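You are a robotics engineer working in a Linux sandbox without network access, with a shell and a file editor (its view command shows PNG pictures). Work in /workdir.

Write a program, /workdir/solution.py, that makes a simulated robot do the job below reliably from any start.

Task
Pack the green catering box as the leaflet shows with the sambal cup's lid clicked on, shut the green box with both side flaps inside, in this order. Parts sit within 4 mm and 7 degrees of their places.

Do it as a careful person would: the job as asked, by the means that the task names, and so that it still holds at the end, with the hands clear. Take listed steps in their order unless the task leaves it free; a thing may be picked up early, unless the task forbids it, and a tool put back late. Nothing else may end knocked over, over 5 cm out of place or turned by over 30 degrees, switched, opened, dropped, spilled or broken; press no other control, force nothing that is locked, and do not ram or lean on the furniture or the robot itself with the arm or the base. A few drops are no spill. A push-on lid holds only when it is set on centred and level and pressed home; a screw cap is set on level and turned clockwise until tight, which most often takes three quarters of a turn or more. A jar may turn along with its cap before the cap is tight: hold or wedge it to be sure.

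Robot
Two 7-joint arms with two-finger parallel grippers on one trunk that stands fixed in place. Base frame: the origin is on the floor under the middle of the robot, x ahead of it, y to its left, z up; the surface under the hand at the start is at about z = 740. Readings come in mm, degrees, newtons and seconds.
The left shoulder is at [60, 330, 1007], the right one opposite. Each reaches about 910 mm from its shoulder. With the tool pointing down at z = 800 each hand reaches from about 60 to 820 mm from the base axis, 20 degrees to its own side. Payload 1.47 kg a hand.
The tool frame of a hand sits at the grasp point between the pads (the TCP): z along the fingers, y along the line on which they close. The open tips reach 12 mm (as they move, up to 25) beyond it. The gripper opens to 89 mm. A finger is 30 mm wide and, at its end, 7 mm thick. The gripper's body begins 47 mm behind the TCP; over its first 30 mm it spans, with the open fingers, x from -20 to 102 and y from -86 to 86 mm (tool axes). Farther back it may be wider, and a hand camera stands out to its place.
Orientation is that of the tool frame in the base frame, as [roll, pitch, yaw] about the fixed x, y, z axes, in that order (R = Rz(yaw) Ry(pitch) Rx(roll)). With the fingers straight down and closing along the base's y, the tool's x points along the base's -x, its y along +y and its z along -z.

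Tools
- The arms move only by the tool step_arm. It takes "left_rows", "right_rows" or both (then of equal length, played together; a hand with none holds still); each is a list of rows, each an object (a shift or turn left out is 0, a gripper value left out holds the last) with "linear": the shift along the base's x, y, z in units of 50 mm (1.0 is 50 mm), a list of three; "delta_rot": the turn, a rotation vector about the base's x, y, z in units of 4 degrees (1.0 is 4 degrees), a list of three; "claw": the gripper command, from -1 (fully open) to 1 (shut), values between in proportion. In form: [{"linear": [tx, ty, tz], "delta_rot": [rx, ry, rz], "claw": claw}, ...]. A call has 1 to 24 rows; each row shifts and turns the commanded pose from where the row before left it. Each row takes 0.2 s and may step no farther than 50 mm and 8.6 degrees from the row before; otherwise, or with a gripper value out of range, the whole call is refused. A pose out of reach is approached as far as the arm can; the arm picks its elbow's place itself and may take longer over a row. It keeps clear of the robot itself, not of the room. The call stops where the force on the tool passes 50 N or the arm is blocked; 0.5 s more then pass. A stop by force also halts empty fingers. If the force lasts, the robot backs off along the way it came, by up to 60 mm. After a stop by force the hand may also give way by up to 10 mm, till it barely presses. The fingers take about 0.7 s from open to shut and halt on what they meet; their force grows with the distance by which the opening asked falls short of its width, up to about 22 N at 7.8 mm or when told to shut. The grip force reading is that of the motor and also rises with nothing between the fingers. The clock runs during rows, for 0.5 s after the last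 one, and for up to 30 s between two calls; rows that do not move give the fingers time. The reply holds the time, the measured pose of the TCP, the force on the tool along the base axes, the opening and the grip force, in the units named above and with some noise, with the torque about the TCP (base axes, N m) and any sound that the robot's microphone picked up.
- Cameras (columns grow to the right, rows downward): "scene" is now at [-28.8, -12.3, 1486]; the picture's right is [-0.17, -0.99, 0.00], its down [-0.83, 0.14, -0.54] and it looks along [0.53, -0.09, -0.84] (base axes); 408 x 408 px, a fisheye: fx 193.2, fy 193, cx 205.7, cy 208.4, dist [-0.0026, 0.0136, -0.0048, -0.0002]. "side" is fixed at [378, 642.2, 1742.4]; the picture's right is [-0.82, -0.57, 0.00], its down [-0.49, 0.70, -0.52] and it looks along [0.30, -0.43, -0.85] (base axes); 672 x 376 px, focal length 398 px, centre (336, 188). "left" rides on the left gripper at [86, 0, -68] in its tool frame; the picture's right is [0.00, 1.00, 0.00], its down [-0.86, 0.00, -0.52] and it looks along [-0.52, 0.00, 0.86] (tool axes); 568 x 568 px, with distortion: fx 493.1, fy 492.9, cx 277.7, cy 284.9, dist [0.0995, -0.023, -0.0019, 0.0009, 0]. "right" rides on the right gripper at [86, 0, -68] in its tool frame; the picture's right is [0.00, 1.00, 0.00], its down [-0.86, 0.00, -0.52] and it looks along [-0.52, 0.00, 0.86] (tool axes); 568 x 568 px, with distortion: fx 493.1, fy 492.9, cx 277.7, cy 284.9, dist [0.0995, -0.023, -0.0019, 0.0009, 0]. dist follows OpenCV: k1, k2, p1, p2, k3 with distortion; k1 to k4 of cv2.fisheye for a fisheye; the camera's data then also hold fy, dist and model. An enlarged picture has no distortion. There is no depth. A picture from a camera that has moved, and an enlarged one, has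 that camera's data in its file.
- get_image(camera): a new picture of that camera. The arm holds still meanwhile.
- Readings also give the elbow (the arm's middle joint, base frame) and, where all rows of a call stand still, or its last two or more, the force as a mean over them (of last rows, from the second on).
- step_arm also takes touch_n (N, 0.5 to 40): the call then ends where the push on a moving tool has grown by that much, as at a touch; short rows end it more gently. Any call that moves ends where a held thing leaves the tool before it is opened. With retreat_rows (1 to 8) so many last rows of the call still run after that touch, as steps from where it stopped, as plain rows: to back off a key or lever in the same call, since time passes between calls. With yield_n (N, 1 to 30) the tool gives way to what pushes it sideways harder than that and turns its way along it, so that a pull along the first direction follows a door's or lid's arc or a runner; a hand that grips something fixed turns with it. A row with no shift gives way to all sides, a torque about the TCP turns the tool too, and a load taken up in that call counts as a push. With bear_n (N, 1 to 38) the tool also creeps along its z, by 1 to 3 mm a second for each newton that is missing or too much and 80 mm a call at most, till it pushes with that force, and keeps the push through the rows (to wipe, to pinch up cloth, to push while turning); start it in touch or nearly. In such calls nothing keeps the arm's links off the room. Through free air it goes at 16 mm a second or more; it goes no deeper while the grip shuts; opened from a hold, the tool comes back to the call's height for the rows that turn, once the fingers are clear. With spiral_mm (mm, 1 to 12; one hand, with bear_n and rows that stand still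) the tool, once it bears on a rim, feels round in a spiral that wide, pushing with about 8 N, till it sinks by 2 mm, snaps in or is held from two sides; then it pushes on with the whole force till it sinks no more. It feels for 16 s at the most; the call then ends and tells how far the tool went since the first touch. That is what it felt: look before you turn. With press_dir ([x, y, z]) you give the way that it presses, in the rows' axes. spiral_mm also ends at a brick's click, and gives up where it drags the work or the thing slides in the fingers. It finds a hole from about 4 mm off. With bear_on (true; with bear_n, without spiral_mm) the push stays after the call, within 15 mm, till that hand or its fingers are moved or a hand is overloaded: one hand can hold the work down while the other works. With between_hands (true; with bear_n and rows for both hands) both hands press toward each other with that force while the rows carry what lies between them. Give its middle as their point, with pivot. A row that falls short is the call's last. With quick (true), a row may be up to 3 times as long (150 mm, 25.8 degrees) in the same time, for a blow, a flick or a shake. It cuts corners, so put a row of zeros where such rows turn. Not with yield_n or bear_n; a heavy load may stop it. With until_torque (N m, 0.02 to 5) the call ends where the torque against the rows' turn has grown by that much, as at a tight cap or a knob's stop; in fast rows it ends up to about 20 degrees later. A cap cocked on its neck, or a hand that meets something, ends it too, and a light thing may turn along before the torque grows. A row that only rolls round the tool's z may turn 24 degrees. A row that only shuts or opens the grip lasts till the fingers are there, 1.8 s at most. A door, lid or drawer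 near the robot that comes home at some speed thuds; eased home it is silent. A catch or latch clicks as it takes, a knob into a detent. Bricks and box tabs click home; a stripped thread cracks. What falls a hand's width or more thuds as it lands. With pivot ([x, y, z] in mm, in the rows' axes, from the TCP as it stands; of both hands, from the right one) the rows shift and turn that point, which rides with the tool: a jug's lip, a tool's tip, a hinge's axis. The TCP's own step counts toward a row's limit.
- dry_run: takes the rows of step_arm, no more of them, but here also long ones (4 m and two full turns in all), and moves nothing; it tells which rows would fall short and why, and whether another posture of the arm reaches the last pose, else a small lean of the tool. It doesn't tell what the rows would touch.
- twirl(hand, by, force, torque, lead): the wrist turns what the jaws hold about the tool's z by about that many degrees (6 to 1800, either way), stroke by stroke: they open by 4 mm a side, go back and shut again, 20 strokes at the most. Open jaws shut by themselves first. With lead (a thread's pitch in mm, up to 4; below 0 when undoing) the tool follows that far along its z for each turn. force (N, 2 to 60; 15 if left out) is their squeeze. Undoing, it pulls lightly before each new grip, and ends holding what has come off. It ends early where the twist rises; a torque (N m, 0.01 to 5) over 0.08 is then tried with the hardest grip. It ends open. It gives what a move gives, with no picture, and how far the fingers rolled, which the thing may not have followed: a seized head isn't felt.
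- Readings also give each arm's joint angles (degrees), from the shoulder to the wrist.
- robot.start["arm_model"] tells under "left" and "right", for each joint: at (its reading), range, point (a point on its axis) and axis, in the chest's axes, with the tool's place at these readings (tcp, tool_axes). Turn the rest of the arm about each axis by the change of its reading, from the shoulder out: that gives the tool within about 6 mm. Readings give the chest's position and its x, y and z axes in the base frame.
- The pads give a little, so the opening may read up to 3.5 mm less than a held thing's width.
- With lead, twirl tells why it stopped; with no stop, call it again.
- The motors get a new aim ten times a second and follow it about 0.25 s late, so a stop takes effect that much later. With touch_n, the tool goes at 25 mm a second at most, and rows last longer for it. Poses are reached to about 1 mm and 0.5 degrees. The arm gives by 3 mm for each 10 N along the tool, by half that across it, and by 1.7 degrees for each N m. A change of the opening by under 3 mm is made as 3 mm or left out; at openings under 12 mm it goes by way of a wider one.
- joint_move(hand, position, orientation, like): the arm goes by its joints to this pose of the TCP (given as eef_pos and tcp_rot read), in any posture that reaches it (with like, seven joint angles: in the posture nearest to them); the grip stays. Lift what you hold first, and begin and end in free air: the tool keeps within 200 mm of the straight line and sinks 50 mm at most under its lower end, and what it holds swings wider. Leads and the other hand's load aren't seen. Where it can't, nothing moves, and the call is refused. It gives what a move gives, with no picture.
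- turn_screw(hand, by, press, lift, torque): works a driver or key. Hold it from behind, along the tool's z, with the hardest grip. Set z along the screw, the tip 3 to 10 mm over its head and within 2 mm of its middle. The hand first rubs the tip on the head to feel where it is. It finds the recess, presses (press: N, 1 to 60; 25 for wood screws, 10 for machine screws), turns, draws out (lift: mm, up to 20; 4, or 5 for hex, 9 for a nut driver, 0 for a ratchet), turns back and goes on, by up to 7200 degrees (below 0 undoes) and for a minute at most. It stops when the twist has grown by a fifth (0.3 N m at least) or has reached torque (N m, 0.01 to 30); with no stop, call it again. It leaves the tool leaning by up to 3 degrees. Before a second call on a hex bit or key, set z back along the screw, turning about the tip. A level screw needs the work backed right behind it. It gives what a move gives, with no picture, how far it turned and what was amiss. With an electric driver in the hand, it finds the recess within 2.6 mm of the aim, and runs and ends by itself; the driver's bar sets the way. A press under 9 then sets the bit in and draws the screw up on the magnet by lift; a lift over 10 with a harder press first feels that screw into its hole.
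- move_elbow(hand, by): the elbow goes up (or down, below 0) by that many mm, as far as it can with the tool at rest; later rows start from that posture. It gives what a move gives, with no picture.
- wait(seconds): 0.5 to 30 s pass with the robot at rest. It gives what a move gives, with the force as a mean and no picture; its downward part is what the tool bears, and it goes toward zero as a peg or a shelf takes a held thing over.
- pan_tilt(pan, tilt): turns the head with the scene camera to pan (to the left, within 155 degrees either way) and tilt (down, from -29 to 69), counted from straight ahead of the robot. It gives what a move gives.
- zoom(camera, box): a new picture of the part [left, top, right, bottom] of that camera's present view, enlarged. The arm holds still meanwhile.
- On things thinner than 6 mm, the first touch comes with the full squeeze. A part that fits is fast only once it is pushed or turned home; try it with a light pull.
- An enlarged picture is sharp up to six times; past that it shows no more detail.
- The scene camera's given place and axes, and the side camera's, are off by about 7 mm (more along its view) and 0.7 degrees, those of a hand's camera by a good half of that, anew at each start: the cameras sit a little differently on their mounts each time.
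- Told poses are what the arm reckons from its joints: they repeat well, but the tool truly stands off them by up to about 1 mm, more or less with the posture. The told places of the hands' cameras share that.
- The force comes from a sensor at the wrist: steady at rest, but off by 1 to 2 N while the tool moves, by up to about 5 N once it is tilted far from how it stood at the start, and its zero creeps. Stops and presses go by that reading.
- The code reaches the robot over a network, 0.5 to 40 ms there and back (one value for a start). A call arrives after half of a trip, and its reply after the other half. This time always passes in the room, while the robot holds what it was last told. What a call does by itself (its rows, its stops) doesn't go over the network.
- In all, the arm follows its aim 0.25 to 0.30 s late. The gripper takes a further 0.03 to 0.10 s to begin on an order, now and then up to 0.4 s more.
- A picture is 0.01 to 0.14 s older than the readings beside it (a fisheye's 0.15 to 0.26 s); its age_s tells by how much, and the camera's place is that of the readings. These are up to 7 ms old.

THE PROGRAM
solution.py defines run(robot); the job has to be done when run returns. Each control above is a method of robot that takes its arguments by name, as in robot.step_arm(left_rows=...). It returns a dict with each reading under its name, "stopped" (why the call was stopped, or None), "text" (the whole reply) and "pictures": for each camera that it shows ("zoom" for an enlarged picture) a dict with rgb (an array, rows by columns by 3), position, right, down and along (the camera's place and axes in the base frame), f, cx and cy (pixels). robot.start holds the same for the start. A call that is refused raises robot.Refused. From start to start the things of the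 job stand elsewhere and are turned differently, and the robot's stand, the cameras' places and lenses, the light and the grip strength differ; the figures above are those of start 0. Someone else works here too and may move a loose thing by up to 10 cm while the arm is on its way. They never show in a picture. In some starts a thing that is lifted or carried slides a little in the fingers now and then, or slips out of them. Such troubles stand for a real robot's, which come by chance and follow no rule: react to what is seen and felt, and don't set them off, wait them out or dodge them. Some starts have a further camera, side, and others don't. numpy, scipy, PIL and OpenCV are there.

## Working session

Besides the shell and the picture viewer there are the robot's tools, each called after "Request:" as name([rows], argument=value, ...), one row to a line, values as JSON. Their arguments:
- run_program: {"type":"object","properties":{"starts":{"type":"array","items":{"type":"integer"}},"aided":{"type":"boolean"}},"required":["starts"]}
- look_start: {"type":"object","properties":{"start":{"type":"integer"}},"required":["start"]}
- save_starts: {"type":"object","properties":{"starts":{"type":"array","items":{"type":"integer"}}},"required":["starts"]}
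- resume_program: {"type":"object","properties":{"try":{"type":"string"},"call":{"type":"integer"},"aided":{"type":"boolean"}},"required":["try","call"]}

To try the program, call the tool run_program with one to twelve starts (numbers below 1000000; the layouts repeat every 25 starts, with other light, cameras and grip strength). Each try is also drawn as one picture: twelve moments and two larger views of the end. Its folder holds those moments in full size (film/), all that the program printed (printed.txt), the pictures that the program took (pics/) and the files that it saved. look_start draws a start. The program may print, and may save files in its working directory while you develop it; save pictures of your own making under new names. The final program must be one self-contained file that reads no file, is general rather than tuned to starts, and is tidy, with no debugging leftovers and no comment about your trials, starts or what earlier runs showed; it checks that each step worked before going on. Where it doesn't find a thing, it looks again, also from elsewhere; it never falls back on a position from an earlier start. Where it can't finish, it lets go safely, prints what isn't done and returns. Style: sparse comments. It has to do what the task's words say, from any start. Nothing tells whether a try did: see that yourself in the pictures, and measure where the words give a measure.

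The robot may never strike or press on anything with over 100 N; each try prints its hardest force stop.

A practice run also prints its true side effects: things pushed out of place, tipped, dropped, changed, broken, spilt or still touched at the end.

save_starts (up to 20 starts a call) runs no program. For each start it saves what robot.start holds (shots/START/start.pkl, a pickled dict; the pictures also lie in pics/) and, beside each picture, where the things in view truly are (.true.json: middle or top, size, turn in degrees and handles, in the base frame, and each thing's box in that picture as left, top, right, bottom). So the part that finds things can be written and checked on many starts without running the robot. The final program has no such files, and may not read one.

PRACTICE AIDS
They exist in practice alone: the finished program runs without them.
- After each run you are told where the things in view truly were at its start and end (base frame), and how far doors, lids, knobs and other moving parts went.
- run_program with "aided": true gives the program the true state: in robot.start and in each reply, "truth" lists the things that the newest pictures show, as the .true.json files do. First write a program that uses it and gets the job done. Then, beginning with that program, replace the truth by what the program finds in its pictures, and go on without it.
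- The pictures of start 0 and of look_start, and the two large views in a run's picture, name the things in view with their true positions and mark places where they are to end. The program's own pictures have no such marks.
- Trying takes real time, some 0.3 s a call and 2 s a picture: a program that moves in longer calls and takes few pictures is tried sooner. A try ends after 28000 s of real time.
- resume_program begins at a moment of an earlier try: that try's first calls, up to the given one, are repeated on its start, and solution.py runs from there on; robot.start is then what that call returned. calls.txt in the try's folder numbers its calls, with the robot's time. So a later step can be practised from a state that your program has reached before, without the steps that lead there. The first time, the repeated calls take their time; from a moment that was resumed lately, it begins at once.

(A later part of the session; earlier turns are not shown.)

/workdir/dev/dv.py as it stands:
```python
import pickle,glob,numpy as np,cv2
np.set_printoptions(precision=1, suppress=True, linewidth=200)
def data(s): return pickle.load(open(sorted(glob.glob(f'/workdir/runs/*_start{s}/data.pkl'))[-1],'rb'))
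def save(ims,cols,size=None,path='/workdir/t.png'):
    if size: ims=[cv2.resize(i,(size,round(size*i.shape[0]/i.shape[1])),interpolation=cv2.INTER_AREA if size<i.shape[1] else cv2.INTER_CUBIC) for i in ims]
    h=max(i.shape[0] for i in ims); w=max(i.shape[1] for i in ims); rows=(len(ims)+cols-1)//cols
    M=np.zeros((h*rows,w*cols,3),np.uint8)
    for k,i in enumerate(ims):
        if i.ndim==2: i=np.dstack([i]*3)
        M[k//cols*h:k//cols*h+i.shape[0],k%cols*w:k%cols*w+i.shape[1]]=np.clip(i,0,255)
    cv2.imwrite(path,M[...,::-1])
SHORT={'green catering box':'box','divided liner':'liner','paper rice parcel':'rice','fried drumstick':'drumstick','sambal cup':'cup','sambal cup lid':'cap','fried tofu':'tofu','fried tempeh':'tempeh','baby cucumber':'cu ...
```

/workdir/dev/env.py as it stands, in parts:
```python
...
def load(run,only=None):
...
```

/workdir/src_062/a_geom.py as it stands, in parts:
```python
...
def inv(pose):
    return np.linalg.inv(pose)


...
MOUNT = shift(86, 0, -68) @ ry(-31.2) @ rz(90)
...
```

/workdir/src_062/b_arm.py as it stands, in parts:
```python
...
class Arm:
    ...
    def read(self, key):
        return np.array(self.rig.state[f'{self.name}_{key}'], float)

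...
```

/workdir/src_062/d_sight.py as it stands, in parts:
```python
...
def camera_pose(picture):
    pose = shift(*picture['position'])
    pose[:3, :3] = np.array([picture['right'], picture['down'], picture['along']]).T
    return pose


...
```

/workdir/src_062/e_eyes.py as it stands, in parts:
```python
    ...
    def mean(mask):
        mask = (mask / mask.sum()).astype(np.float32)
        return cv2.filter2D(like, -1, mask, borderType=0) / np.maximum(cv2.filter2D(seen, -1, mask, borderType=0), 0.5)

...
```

```bash
cd /workdir; cat > dev/q3.py <<'EOF'
exec(open('/workdir/dev/env.py').read())
import glob,pickle,re
np.set_printoptions(precision=2)
for f in sorted(glob.glob(f'/workdir/runs/062_*')):
    d=pickle.load(open(f+'/shots.pkl','rb')); pos={}; kind={}
    for l in open(f+'/trace.txt'):
        n=int(l.split()[0]); kind[n]=l.split()[2]
        for h,p in re.findall(r' ([lr]) \[([^\]]*)\] \[',l): pos[n,h]=np.array(p.split(),float)
    for h in 'lr':
        A=[];Y=[];K=[];H=[]
        for s in d['shots']:
            if s['hand'][0]==h and (s['call']-1,h) in pos:
                T=camera_pose(s['pic'])@inv(MOUNT); p=pos[s['call']-1,h]; A.append(np.c_[np.eye(3),T[:3,:3]]); Y.append(T[:3,3]-p); K.append(kind[s['call']-1])
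                if s['load'] and s['load'][0] in('cup','cap','tempeh','tofu','cucumber','rice') and s['truth'][s['load'][0]]['tilt']<3: H.append((T[:3,1],np.array(s['truth'][s['load'][0]]['centre'])-p))
        A,Y,K=np.array(A),np.array(Y),np.array(K); x=np.linalg.lstsq(A.reshape(-1,6),Y.ravel(),rcond=None)[0]; r=Y-A@x
        out=f"{f[-3:]} {h} b{x[:3]} t{x[3:]} res step{r[K=='step_'].std(0)} joint{r[K=='joint'].std(0)}"
        if len(H)>3:
            U=np.array([u for u,_ in H]); e=np.array([u@v for u,v in H]); out+=f" n{len(H)} rms true-reading {np.sqrt((e**2).mean()):.2f} true-cam {np.sqrt(((e-U@x[:3])**2).mean()):.2f}"
        print(out)
EOF
export OMP_NUM_THREADS=1 OPENBLAS_NUM_THREADS=1; timeout 400 python3 dev/q3.py
```

```text
100 l b[ 0.01 -0.6   0.37] t[0.62 0.01 0.32] res step[0.14 0.18 0.14] joint[0.13 0.17 0.16] n7 rms true-reading 0.38 true-cam 0.91
100 r b[-0.56  1.18 -1.46] t[0.64 0.01 0.32] res step[0.16 0.17 0.16] joint[0.17 0.12 0.15] n12 rms true-reading 0.35 true-cam 1.01
101 l b[-0.49 -0.38  0.37] t[0.62 0.   0.31] res step[0.14 0.13 0.14] joint[0.19 0.17 0.19] n7 rms true-reading 0.34 true-cam 0.27
101 r b[ 0.12  1.63 -1.71] t[1.83 0.01 1.02] res step[0.16 0.16 0.18] joint[0.15 0.17 0.16] n15 rms true-reading 0.45 true-cam 1.21
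102 l b[-0.12  0.59  0.31] t[ 0.62 -0.03  0.36] res step[0.18 0.14 0.13] joint[0.18 0.15 0.19] n11 rms true-reading 0.17 true-cam 0.39
102 r b[ 0.97 -0.84 -1.31] t[ 0.59 -0.03  0.41] res step[0.15 0.12 0.15] joint[0.14 0.2  0.15] n15 rms true-reading 0.46 true-cam 0.66
103 l b[-0.57 -0.18  0.29] t[ 0.64 -0.06  0.43] res step[0.17 0.15 0.14] joint[0.16 0.14 0.16] n4 rms true-reading 0.61 true-cam 0.73
103 r b[ 0.59  0.76 -1.04] t[0.65 0.02 0.38] res step[0.17 0.18 0.17] joint[0.16 0.17 0.13] n18 rms true-reading 0.41 true-cam 0.78
104 l b[-0.35 -0.3   0.29] t[ 0.6  -0.04  0.34] res step[0.14 0.13 0.18] joint[0.15 0.14 0.19] n7 rms true-reading 0.36 true-cam 0.32
104 r b[ 0.43  1.17 -1.29] t[1.35 0.   0.78] res step[0.16 0.15 0.19] joint[0.13 0.17 0.14] n15 rms true-reading 0.36 true-cam 0.94
105 l b[0.21 0.59 0.36] t[ 0.63 -0.03  0.35] res step[0.2  0.14 0.19] joint[0.15 0.16 0.14] n4 rms true-reading 0.43 true-cam 0.96
105 r b[ 0.71 -1.32 -1.54] t[0.61 0.   0.32] res step[0.15 0.14 0.19] joint[0.12 0.15 0.15] n18 rms true-reading 0.57 true-cam 0.58
106 l b[0.02 0.33 0.27] t[0.6  0.05 0.33] res step[0.13 0.15 0.17] joint[0.14 0.15 0.18] n4 rms true-reading 0.42 true-cam 0.68
106 r b[ 0.97 -0.59 -1.05] t[0.6  0.02 0.39] res step[0.16 0.17 0.24] joint[0.14 0.16 0.23] n18 rms true-reading 0.35 true-cam 0.74
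107 l b[0.3  0.52 0.24] t[0.62 0.01 0.32] res step[0.14 0.13 0.19] joint[0.17 0.18 0.22] n4 rms true-reading 0.35 true-cam 0.20
107 r b[ 0.16 -0.75 -1.08] t[0.63 0.04 0.3 ] res step[0.15 0.14 0.13] joint[0.16 0.17 0.32] n18 rms true-reading 0.29 true-cam 0.68
108 l b[0.78 0.28 0.55] t[ 0.57 -0.03  0.48] res step[0.15 0.12 0.13] joint[0.12 0.1  0.16] n4 rms true-reading 0.47 true-cam 0.57
108 r b[-0.73 -1.15 -1.65] t[0.64 0.03 0.33] res step[0.13 0.13 0.18] joint[0.18 0.15 0.14] n15 rms true-reading 0.33 true-cam 1.06
109 l b[ 0.39 -0.23  0.29] t[ 0.59 -0.01  0.29] res step[0.15 0.13 0.16] joint[0.16 0.14 0.15] n4 rms true-reading 0.38 true-cam 0.53
109 r b[-1.12  0.09 -1.22] t[0.69 0.01 0.28] res step[0.15 0.16 0.13] joint[0.15 0.16 0.12] n20 rms true-reading 6.64 true-cam 6.68
```

```bash
cd /workdir
for f in runs/062_*/log.txt runs/057_*/log.txt; do awk -v f=$f '/\] (put|lower) /{p=1;next} p&&/STOP/{s=1} /BEFORE/{if(s)print substr(f,6,12),$0; s=0;p=0}' $f; done | cut -c1-75 | grep -v "cap\[" | head -40; grep -h "BEFORE" runs/062_*/log.txt | wc -l
```

```text
062_start100 [137 219]   BEFORE line[-1.   0.  -0.5]0 tilt 0 box [402.0, -1
062_start100 [387 574]   BEFORE tofu[-2.4 -1.  17. ]2 tilt 0 box [400.0, 0.
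062_start101 [353 505]   BEFORE tofu[-3.   1.7 17. ]3 tilt 0 box [496.0, 70
062_start101 [424 606]   BEFORE temp[-4.3 -0.8 16.5]1 tilt 2 box [497.0, 69
062_start102 [630 944]   BEFORE cucu[ 4.6  3.8 14. ]0 tilt 0 box [370.0, 0.
062_start103 [331 480]   BEFORE tofu[ 0.3  2.  10. ]2 tilt 0 box [462.0, -2
062_start103 [447 641]   BEFORE cucu[-4.  0. 17.]2 tilt 0 box [462.0, -2.0,
062_start105 [336 487]   BEFORE tofu[ 4.2  1.2 10. ]1 tilt 0 box [469.0, -1
062_start109 [161 254]   BEFORE drum[-245.9   14.5    0.5]87 tilt 44 box [4
057_start41/ [344 520]   BEFORE tofu[-2.4  2.  14. ]2 tilt 1 box [500.0, -3
057_start43/ [80 132]   BEFORE line[1.  1.  0.5]0 tilt 0 box [433.0, 0.0, 7
057_start69/ [671 939]   BEFORE cucu[109.6 385.8  -1. ]86 tilt 0 box [432.0
057_start69/ [731 1023]   BEFORE cucu[107.6 381.8   0. ]84 tilt 0 box [433.
057_start69/ [787 1103]   BEFORE cucu[104.6 378.8  -1. ]83 tilt 0 box [433.
057_start69/ [853 1194]   BEFORE cucu[102.6 375.8  -1. ]82 tilt 0 box [433.
057_start69/ [902 1266]   BEFORE cucu[104.6 375.8  -1. ]81 tilt 0 box [432.
057_start72/ [465 622]   BEFORE cucu[ 2.6 -0.2 15. ]1 tilt 0 box [433.0, 1.
057_start73/ [103 168]   BEFORE line[ 0.   0.  -0.5]0 tilt 0 box [369.0, 1.
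057_start74/ [547 734]   BEFORE tofu[ 2.6 -1.  10. ]1 tilt 0 box [403.0, 1.
057_start74/ [717 976]   BEFORE cucu[ 2.6 -0.2 16. ]0 tilt 0 box [403.0, 1.
85
```

View /workdir/runs/062_start108/film.png

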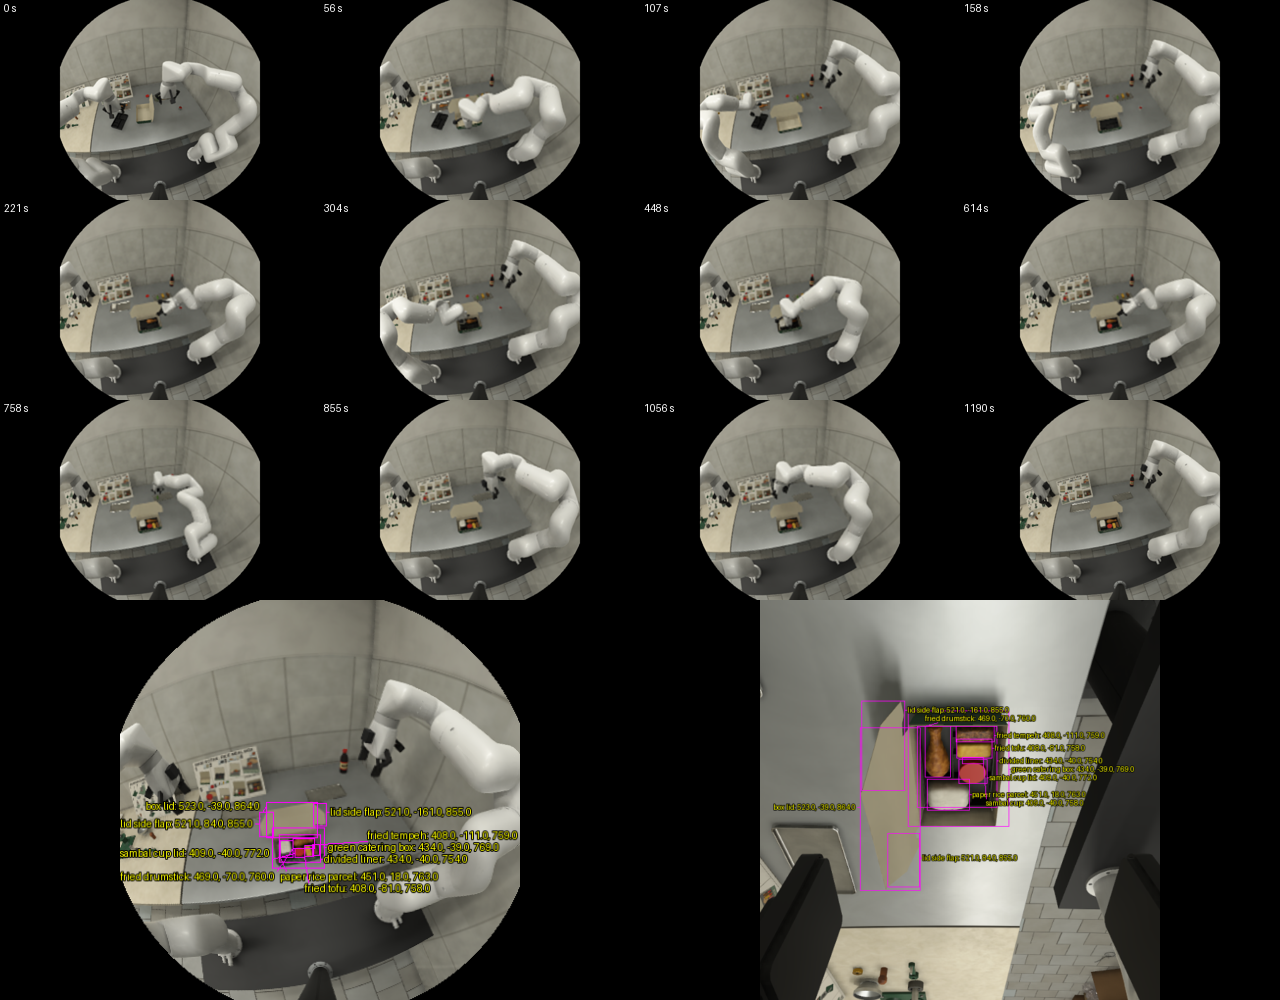

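```bash
cd /workdir; sed -n '/^def lid_blocks/,/^def side_spots/p' src/f_plan.py; sed -n '/^def clearance/,$p' src/a_geom.py; cat dev/lay25.py
```

```text
def lid_blocks(scene):
    return [scene.shape('box')[k] for k in (1, 4, 5, 8, 9)]


def can_fork(arms, box, lid, spare=0.0):
    """Whether both hands can get at the flaps and turn them in."""
    stages = [(lid, 0, 34, 35, 0, 45), (lid, 0, 3.5, 20), (lid, FOLDED, 3.5, 20)]
    return all(arm.solve([box @ fork(-arm.side, *stage) for stage in stages], spare)[1].all() for arm in arms)


def can_shut(arms, box):
    return can_fork(arms, box, LID_AT_REST + 4, SPARE) and all(
        arm.solve([box @ fork(-arm.side, 85, FOLDED), box @ fork(-arm.side, 85, FOLDED, 14, 85)], SPARE)[1].all()
        and arm.solve(box @ fork(-arm.side, HALF_SHUT, FOLDED, 14, 80))[0][0, 3] < 167 for arm in arms)


def box_room(pose, lid):
    back = apply(lid_frame(lid), (0, -LID[1], 0))[1] + 5
    return [block((-108, 108), (-72, 72), (0, 57), pose), block((-150, 150), (72, back), (0, 195), pose)]


def box_spots(arms, scene):
    """Poses for the box in which both arms can shut it, the best first, each with the things that are in its way."""
    loose = {name: carried(scene.at[name], solid(name)) for name in ('liner', 'cup', 'cap') if not scene.inside(name)}
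    others, spots = scene.blocks('box', *loose, *scene.contents()) + scene.dishes, []
    grid = itertools.product(range(370, 540, 32), range(-140, 141, 35), range(-120, -59, 15))
    for pose in [scene.at['box']] + [shift(x, y, TABLE) @ rz(yaw) for x, y, yaw in grid]:
        x, y, turn = pose[0, 3], pose[1, 3], abs(wrap(yaw_of(pose) + 90))
        room = box_room(pose, scene.hinges[0])
        gaps = {name: clearance(room, blocks, 55) for name, blocks in loose.items()}
        in_way = [name for name in gaps if gaps[name] < 15]
        gap = min([clearance(room, others, 55)] + [gaps[name] for name in gaps if name not in in_way])
        if gap > 8 and turn < 35:
            cost = turn + 0.3 * abs(y) + 0.2 * abs(x - 450) + max(400 - x, 0) - gap + 80 * len(in_way)
            spots.append((cost - 25 * (pose is scene.at['box']), pose, in_way))
    return (spot[1:] for spot in sorted(spots, key=lambda spot: spot[0]) if can_shut(arms, spot[1]))


def side_spots(scene, name, reserved=()):
def clearance(some, others, beyond=80.0, sweep=np.zeros(3)):
    """The least gap between two sets of blocks while the first moves by sweep; below zero where they overlap."""
    if not some or not others:
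        return beyond
    (a, half_a), (b, half_b) = stacked(some), stacked(others)
    offset = a[:, None, :3, 3] + sweep / 2 - b[:, :3, 3]
    i, j = np.nonzero(distances(a[:, :3, 3] + sweep / 2, others) - norm(half_a)[:, None] - norm(sweep) / 2 < beyond)
    if not len(i):
        return beyond
    a, b = a[i, :3, :3].transpose(0, 2, 1), b[j, :3, :3].transpose(0, 2, 1)
    axes = [a, b, np.cross(a[:, :, None], b[:, None]).reshape(-1, 9, 3)]
    axes = np.concatenate(axes + [np.cross(np.hstack([a, b]), sweep)] if sweep.any() else axes, 1)
    spans = np.concatenate([a * half_a[i, :, None], b * half_b[j, :, None], offset[i, j, None]], 1)
    reach = np.abs(unit(axes) @ spans.transpose(0, 2, 1))
    gap = reach[..., 6] - reach[..., :6].sum(-1) - np.abs(unit(axes) @ sweep) / 2
    return min(beyond, np.where(norm(axes) > 1e-3, gap, -1e3).max(1).min())


def hidden(blocks, points, eye):
    """Which points are covered by the blocks, seen from eye."""
    if not blocks:
        return np.zeros(len(points), bool)
    middles, half = stacked(blocks)
    local = (np.vstack([eye, points]) - middles[:, None, :3, 3]) @ middles[:, :3, :3]
    start, half = local[:, :1], half[:, None]
    ray = local[:, 1:] - start + 1e-9
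    a, b = (-half - start) / ray, (half - start) / ray
    enter, leave = np.minimum(a, b).max(-1), np.maximum(a, b).min(-1)
    return ((enter < leave) & (leave > 0) & (enter < 1 - 3 / norm(points - eye))).any(0)


# ---------------------------------------------------------------- the gripper, in its tool frame

MOUNT = shift(86, 0, -68) @ ry(-31.2) @ rz(90)


def tip(width):
    """How far the finger tips reach beyond the TCP."""
    return np.sqrt(55 ** 2 - (width / 2 - 9) ** 2) - 29.9


def finger_blocks(width):
    y, z = width / 2, tip(width)
    knuckle = np.interp(width, [0, 27, OPEN], [50, 64, 86])
    parts = []
    for s in (1, -1):
        parts += [block((-15, 15), (s * y, s * (y + 7)), (z - 40, z)),
                  block((-9, 9), (s * (y + 6), s * (y + 14)), (z - 42, z - 10)),
                  block((-11, 11), (s * (y + 2), s * (y + 17.5)), (z - 54, z - 40)),
                  block((-11, 11), (s * (y + 2), s * (y + 17.5 + knuckle) / 2), (-45, z - 52)),
                  block((-11, 11), (0, s * knuckle), (-85, np.interp(width, [0, OPEN], [-36, -45])))]
    return parts


BODY = [block((-28, 28), (-52, 52), (-85, -47)), block((-38, 38), (-52, 52), (-155, -85)),
        block((-58, -30), (-16, 16), (-120, -82)), block((30, 111), (-22, 22), (-102, -62)),
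        block((-48, 48), (-48, 48), (-290, -155))]


def hand_blocks(width):
    return finger_blocks(width) + BODY
import pickle
from truth import truth as _truth
def layout(s):
    T=_truth(s); at={SHORT[n]:shift(*t['centre'][:2],t['foot_top_z'][0])@rz(t['yaw']) for n,t in T.items() if n in SHORT}
    st=pickle.load(open(f'/workdir/shots/{s}/start.pkl','rb'))
    sc=Scene()
    for n,p in at.items(): sc.move(n,p)
    sc.dishes=[block((-72,72),(-72,72),(-4,8),at[n]) for n in FOODS if n in at]
    rig=Rig(FakeRobot(st)); rig.wall=min(-500,*(p[1,3]-110 for p in at.values()))
    return rig,sc
```

```bash
cd /workdir && wc -l src/*.py && cat dev/wrap.py
```

```text
   181 src/a_geom.py
   165 src/b_arm.py
   202 src/c_things.py
   251 src/d_sight.py
   214 src/e_eyes.py
   321 src/f_plan.py
   753 src/g_job.py
  2087 total


# ================= dev only
import pickle, time as _time, traceback
np.set_printoptions(precision=1, suppress=True, linewidth=200)
SHORT={'green catering box':'box','divided liner':'liner','paper rice parcel':'rice','fried drumstick':'drumstick','sambal cup':'cup','sambal cup lid':'cap','fried tofu':'tofu','fried tempeh':'tempeh','baby cucumber':'cucumber'}
BEGAN=_time.time(); WALL=[2100]
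TRACE=open('trace.txt','w'); TR={}; HELD=set(); LOG=open('log.txt','w'); SHOTS=[]; J=[None]; NC=[0]; CTX=[]
def log(*a): print(f"[{NC[0]} {J[0].rig.state['time']:.0f}]",*a,file=LOG,flush=True)
def tpose(n):
    t=TR[n]; return shift(*t['centre'][:2],t['centre'][2]-t['size'][2]/2)@rz(t['yaw'])
def terr(n,P):
    if n not in TR or P is None: return ''
    T=tpose(n); per=360 if n in('box','liner','drumstick') else 180
    d=apply(P,(0,0,TR[n]['size'][2]/2))-TR[n]['centre']; d=d@level(P)[:3,:3]
    return f"err {d} "+('' if n in ROUND else f"{(yaw_of(P)-yaw_of(T)+per/2)%per-per/2:.1f}")
KNOWN={'stopped','text','time','chest position','chest axes','head pan, tilt','truth','arm_model','pictures'}|{h+'_'+k for h in('left','right') for k in('eef_pos','tcp_rot','contact_force','mean force','ft_torque','grip_width','finger_force','joint angles','elbow')}|{'taken'}|{h+" joints allow a turn about the tool's z of" for h in('left','right')}; SAID=set()
def joints(): return ' '.join(a.name[0]+str(a.read('joint angles').round().astype(int).tolist()).replace(' ','') for a in J[0].arms)
_call=Rig.call
def call(self,tool,**k):
    if _time.time()-BEGAN>WALL[0]: raise RuntimeError('wall time is up')
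    t0=self.state['time']; r=_call(self,tool,**k); NC[0]+=1
    if tool!='get_image':
        hs=[a for a in self.arms if a.name+'_rows' in k or k.get('hand')==a.name]
        print(NC[0],'/'.join(CTX[-2:]),tool[:5],max([len(k.get(a.name+'_rows',[])) for a in self.arms]),f"{r['time']-t0:.1f}s",*[f"{a.name[0]} {a.pose[:3,3].round(1)} {a.read('joint angles').round().astype(int).tolist()} w{a.width} g{a.read('finger_force')} F{a.force}" for a in hs],file=TRACE,flush=True)
    for t in r.get('truth') or []:
        n=SHORT.get(t['name'],t['name']); o=TR.get(n)
        if o and n in SIZE and n not in HELD and not any(a.load and a.load.name==n for a in self.arms) and norm(np.subtract(t['centre'],o['centre']))>8: log('  MOVED',n,o['centre'],'->',t['centre'],t['yaw'],t['tilt'],'/'.join(CTX))
        if n in HELD and not any(a.load and a.load.name==n for a in self.arms): HELD.discard(n)
        TR[n]=t
    HELD.update(a.load.name for a in self.arms if a.load)
    if r.get('stopped'): log('STOP',tool,r['stopped'][:200],joints())
    extra=set(r)-KNOWN
    lines=[l for l in r['text'].split('\n') if l and l.split(':')[0] not in KNOWN and not l.startswith('stopped')]
    for l in lines:
        key=''.join(c for c in l if not c.isdigit())[:40]
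        if key not in SAID or 'sound' in l or 'hear' in l: SAID.add(key); log('TEXT',tool,l[:260])
    return r
Rig.call=call
_snap=Eyes.snap
def snap(self,arm):
    v=_snap(self,arm); v.index=len(SHOTS)
    pic=dict(v.picture); pic['rgb']=cv2.imencode('.png',np.asarray(pic['rgb']))[1]
    SHOTS.append(dict(hand=arm.name,pic=pic,width=arm.width,truth=dict(TR),at=dict(self.scene.at),load=arm.load and tuple(arm.load[:2]),near=v.near,hinges=self.scene.hinges.copy(),ctx=list(CTX),call=NC[0],mount=arm.mount,grey=arm.grey,packed=self.scene.contents()))
    if arm.load and arm.load.name in TR: log('  held',v.index,terr(arm.load.name,v.tool@arm.load.pose),'tilt',TR[arm.load.name].get('tilt'),arm.width,arm.read('finger_force'),'J3',arm.read('joint angles')[2])
    return v
Eyes.snap=snap
_fit=Eyes.fit
def fit(self,name,views,guess,*a,**k):
    f=_fit(self,name,views,guess,*a,**k)
    if not CTX or CTX[-1] not in('search','locate','hollow_up'): log('  fit',name,[v.index for v in views],f'{f.agreement:.2f} moved {apart(f.pose,guess):.1f}',terr(name,f.pose),f.hinges if name=='box' else '')
    return f
Eyes.fit=fit
def traced(cls,fn,after=None,quiet=False):
    f=getattr(cls,fn)
    def g(self,*a,**k):
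        CTX.append(fn); t=_time.process_time()
        if not quiet: log(fn,*[x if isinstance(x,str) else x.name for x in a if isinstance(x,(str,Arm))])
        try: r=f(self,*a,**k)
        except Trouble as e: log('TROUBLE in',fn,e); raise
        finally: CTX.pop()
        if after: after(self,r,*a)
        return r
    setattr(cls,fn,g)
traced(Eyes,'search',lambda s,r,n,v,*a:log('  search',n,len(v),f'{r[0][0]:.2f}',terr(n,r[0].pose)) if 'locate' not in CTX else 0,True)
traced(Eyes,'calibrate',lambda s,r,*a:log('  mounts',*[np.r_[(inv(m.told_mount)@m.mount)[:3,3],10*turn_between(m.told_mount,m.mount)] for m in s.rig.arms],terr('box',s.scene.at.get('box'))))
def desc(G): return f"{round(bearing(G[:3,1])+90)%360}/{np.degrees(np.arcsin(G[2,0])):.0f}"
traced(Job,'take',lambda s,r,n,w:log('  took',w.arm.name,desc(w.grasp),f'cost {w.cost:.0f} width {w.arm.width} force {w.arm.read("finger_force")}'))
traced(Eyes,'locate',lambda s,r,n,v,p:log('  LOCATE',n,[w.index for w in v],f'{r.agreement:.2f}',r.pose is not None and f"tilt {tilt_of(r.pose):.0f} true {TR.get(n,{}).get('tilt')} err {middle(n,r.pose)-TR.get(n,{}).get('centre',0)} in {s.scene.after(n,r.pose).inside(n)}"),True)
traced(Eyes,'hollow_up',lambda s,r,*a:log('  HOLLOW',np.array(r)*100,TR.get('cap',{}).get('tilt')),True)
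_plan=rescue_plan
def rescue_plan(arms,scene,name,detour=True):
    t=_time.process_time(); r=_plan(arms,scene,name,detour)
    if detour:
        pickle.dump(dict(scene=vars(scene),start=START,wall=arms[0].rig.wall,name=name),open(f'rescue_{NC[0]}.pkl','wb'))
        log('  RESCUE',name,f'{_time.process_time()-t:.0f}s',r and f"{r[0].arm.name} cost {r[0].cost:.0f} pick {desc(scene.at[name]@r[0].grasp)} place {desc(r[1]@r[0].grasp)} tilt {tilt_of(r[1]):.0f} at {r[1][:3,3]} w {r[0].grip.width:.0f}/{r[0].grip.approach:.0f} out {r[0].out}")
    return r
traced(Job,'tucked',lambda s,r:log('  tucked',r))
for fn in ('survey','rescue','unload','bring','put','hunt','set_aside','set_box','shut','inspect','nudge','slide','click','press_cap','look_round_box','unfork','recover','tuck_in','press_lid','bend_lid','turn_over','lower'): traced(Job,fn)
def result(n):
    if n not in TR or 'box' not in TR: return '?'
    B=tpose('box'); want=Scene(); want.at['box']=B; want.at['liner']=want.target('liner'); want.at['cup']=want.target('cup'); W=want.target(n); per=360 if n in('liner','drumstick') else 180
    return f"{n[:4]}{apply(inv(W),TR[n]['centre'])-(0,0,TR[n]['size'][2]/2)}"+('' if n in ROUND else f"{(TR[n]['yaw']-yaw_of(B)+per/2)%per-per/2:.0f}")
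def packed(s,r,n):
    log('  ALL',*[result(m) for m in s.scene.contents()])
    log('  RESULT',result(n),'believed',s.scene.error(n),joints()); pickle.dump(dict(wall=s.rig.wall,at=s.scene.at,trodden=s.scene.trodden,hinges=s.scene.hinges,clicked=s.scene.clicked,dishes=s.scene.dishes,mounts=[(a.mount,a.told_mount,a.grey) for a in s.arms],start=START),open(f'state_{NC[0]}.pkl','wb'))
traced(Job,'pack',packed)
_grip=Arm.grip
def peek(arm,tag):
    n=arm.load.name; J[0].eyes.snap(arm)
    if n in TR and n!='box': log('  '+tag,result(n),'tilt',TR[n]['tilt'],'box',TR['box']['centre'],TR['box']['yaw'],result('liner'),'lid',TR.get('box lid',{}).get('now'),'hand',arm.name[0],desc(inv(arm.load.pose)))
def grip(self,w):
    let=self.load and TR and CTX and CTX[-1]=='put'
    if let: peek(self,'BEFORE')
    r=_grip(self,w)
    if let: J[0].rig.call('wait',seconds=0.5); peek(self,'AFTER')
    if w<55 and w!=GRIP['box'].approach and w not in(18,44,40) and CTX and CTX[-1] in ('take','tuck_in','press_lid'): log('  grip',w,self.width,self.read('finger_force'))
    return r
Arm.grip=grip
_creep=Job.creep
def creep(self,arm,depth,idle,done,*a):
    z=arm.pose[:3,3]; n=NC[0]; r=_creep(self,arm,depth,idle,done,*a); log('  creep',depth,r,NC[0]-n,arm.pose[:3,3]-z,arm.force-idle,self.rig.heard[-30:]); return r
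Job.creep=creep
_check=Job.check_load
def check_load(self,arm,view=None):
    if not arm.load: return
    n=arm.load.name; P=arm.pose@arm.load.pose; O=arm.load.origin
    try: return _check(self,arm,view)
    except Trouble:
        J[0].rig.call('wait',seconds=1); J[0].rig.call('get_image',camera='scene'); J[0].eyes.snap(arm); t=TR.get(n,{})
        log('  SLIP',n,CTX,'from',O[:3,3],'at',P[:3,3],'lies',t.get('centre'),t.get('yaw'),'tilt',t.get('tilt'),t.get('foot_top_z'),'box',self.scene.at.get('box',np.eye(4))[:2,3]); raise
Job.check_load=check_load
_swing=Arm.swing
def swing(self,pose,like):
    q=self.read('joint angles'); r=_swing(self,pose,like)
    if np.abs(self.read('joint angles')-like).max()>25: log('  POSTURE',self.name,q.round(),'like',like.round(),'got',self.read('joint angles').round(),pose[:3,3].round())
    return r
Arm.swing=swing
_travel=Job.travel
def travel(self,arm,*goals,**k):
    try: return _travel(self,arm,*goals,**k)
    except Trouble as e:
        if 'no free way' in str(e):
            log('  NOWAY',arm.name,arm.pose[:3,3],joints(),goals[0][:3,3],len(goals)); pickle.dump(dict(scene=vars(self.scene),state={k:v for k,v in self.rig.state.items() if k!='pictures'},arm=arm.name,goals=goals,wall=self.rig.wall,load=arm.load and tuple(arm.load[:4])+(None,)),open(f'noway_{NC[0]}.pkl','wb'))
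        raise
Job.travel=travel
_init=Job.__init__
def init(self,robot): _init(self,robot); J[0]=self
Job.__init__=init
_run=run
def run(robot):
    global START
    START={k:v for k,v in robot.start.items() if k!='pictures'}; START['pictures']={h:robot.start['pictures'][h] for h in ('left','right') if h in robot.start.get('pictures',{})}
    t=_time.process_time()
    try: _run(robot)
    except Exception: log(traceback.format_exc()); print(traceback.format_exc()[-300:])
    pickle.dump(dict(shots=SHOTS,start=START),open('shots.pkl','wb'))
    print(f"t={J[0].rig.state['time']:.0f} cpu={_time.process_time()-t:.0f}",*([result(n) for n in ORDER] if TR else []))
```

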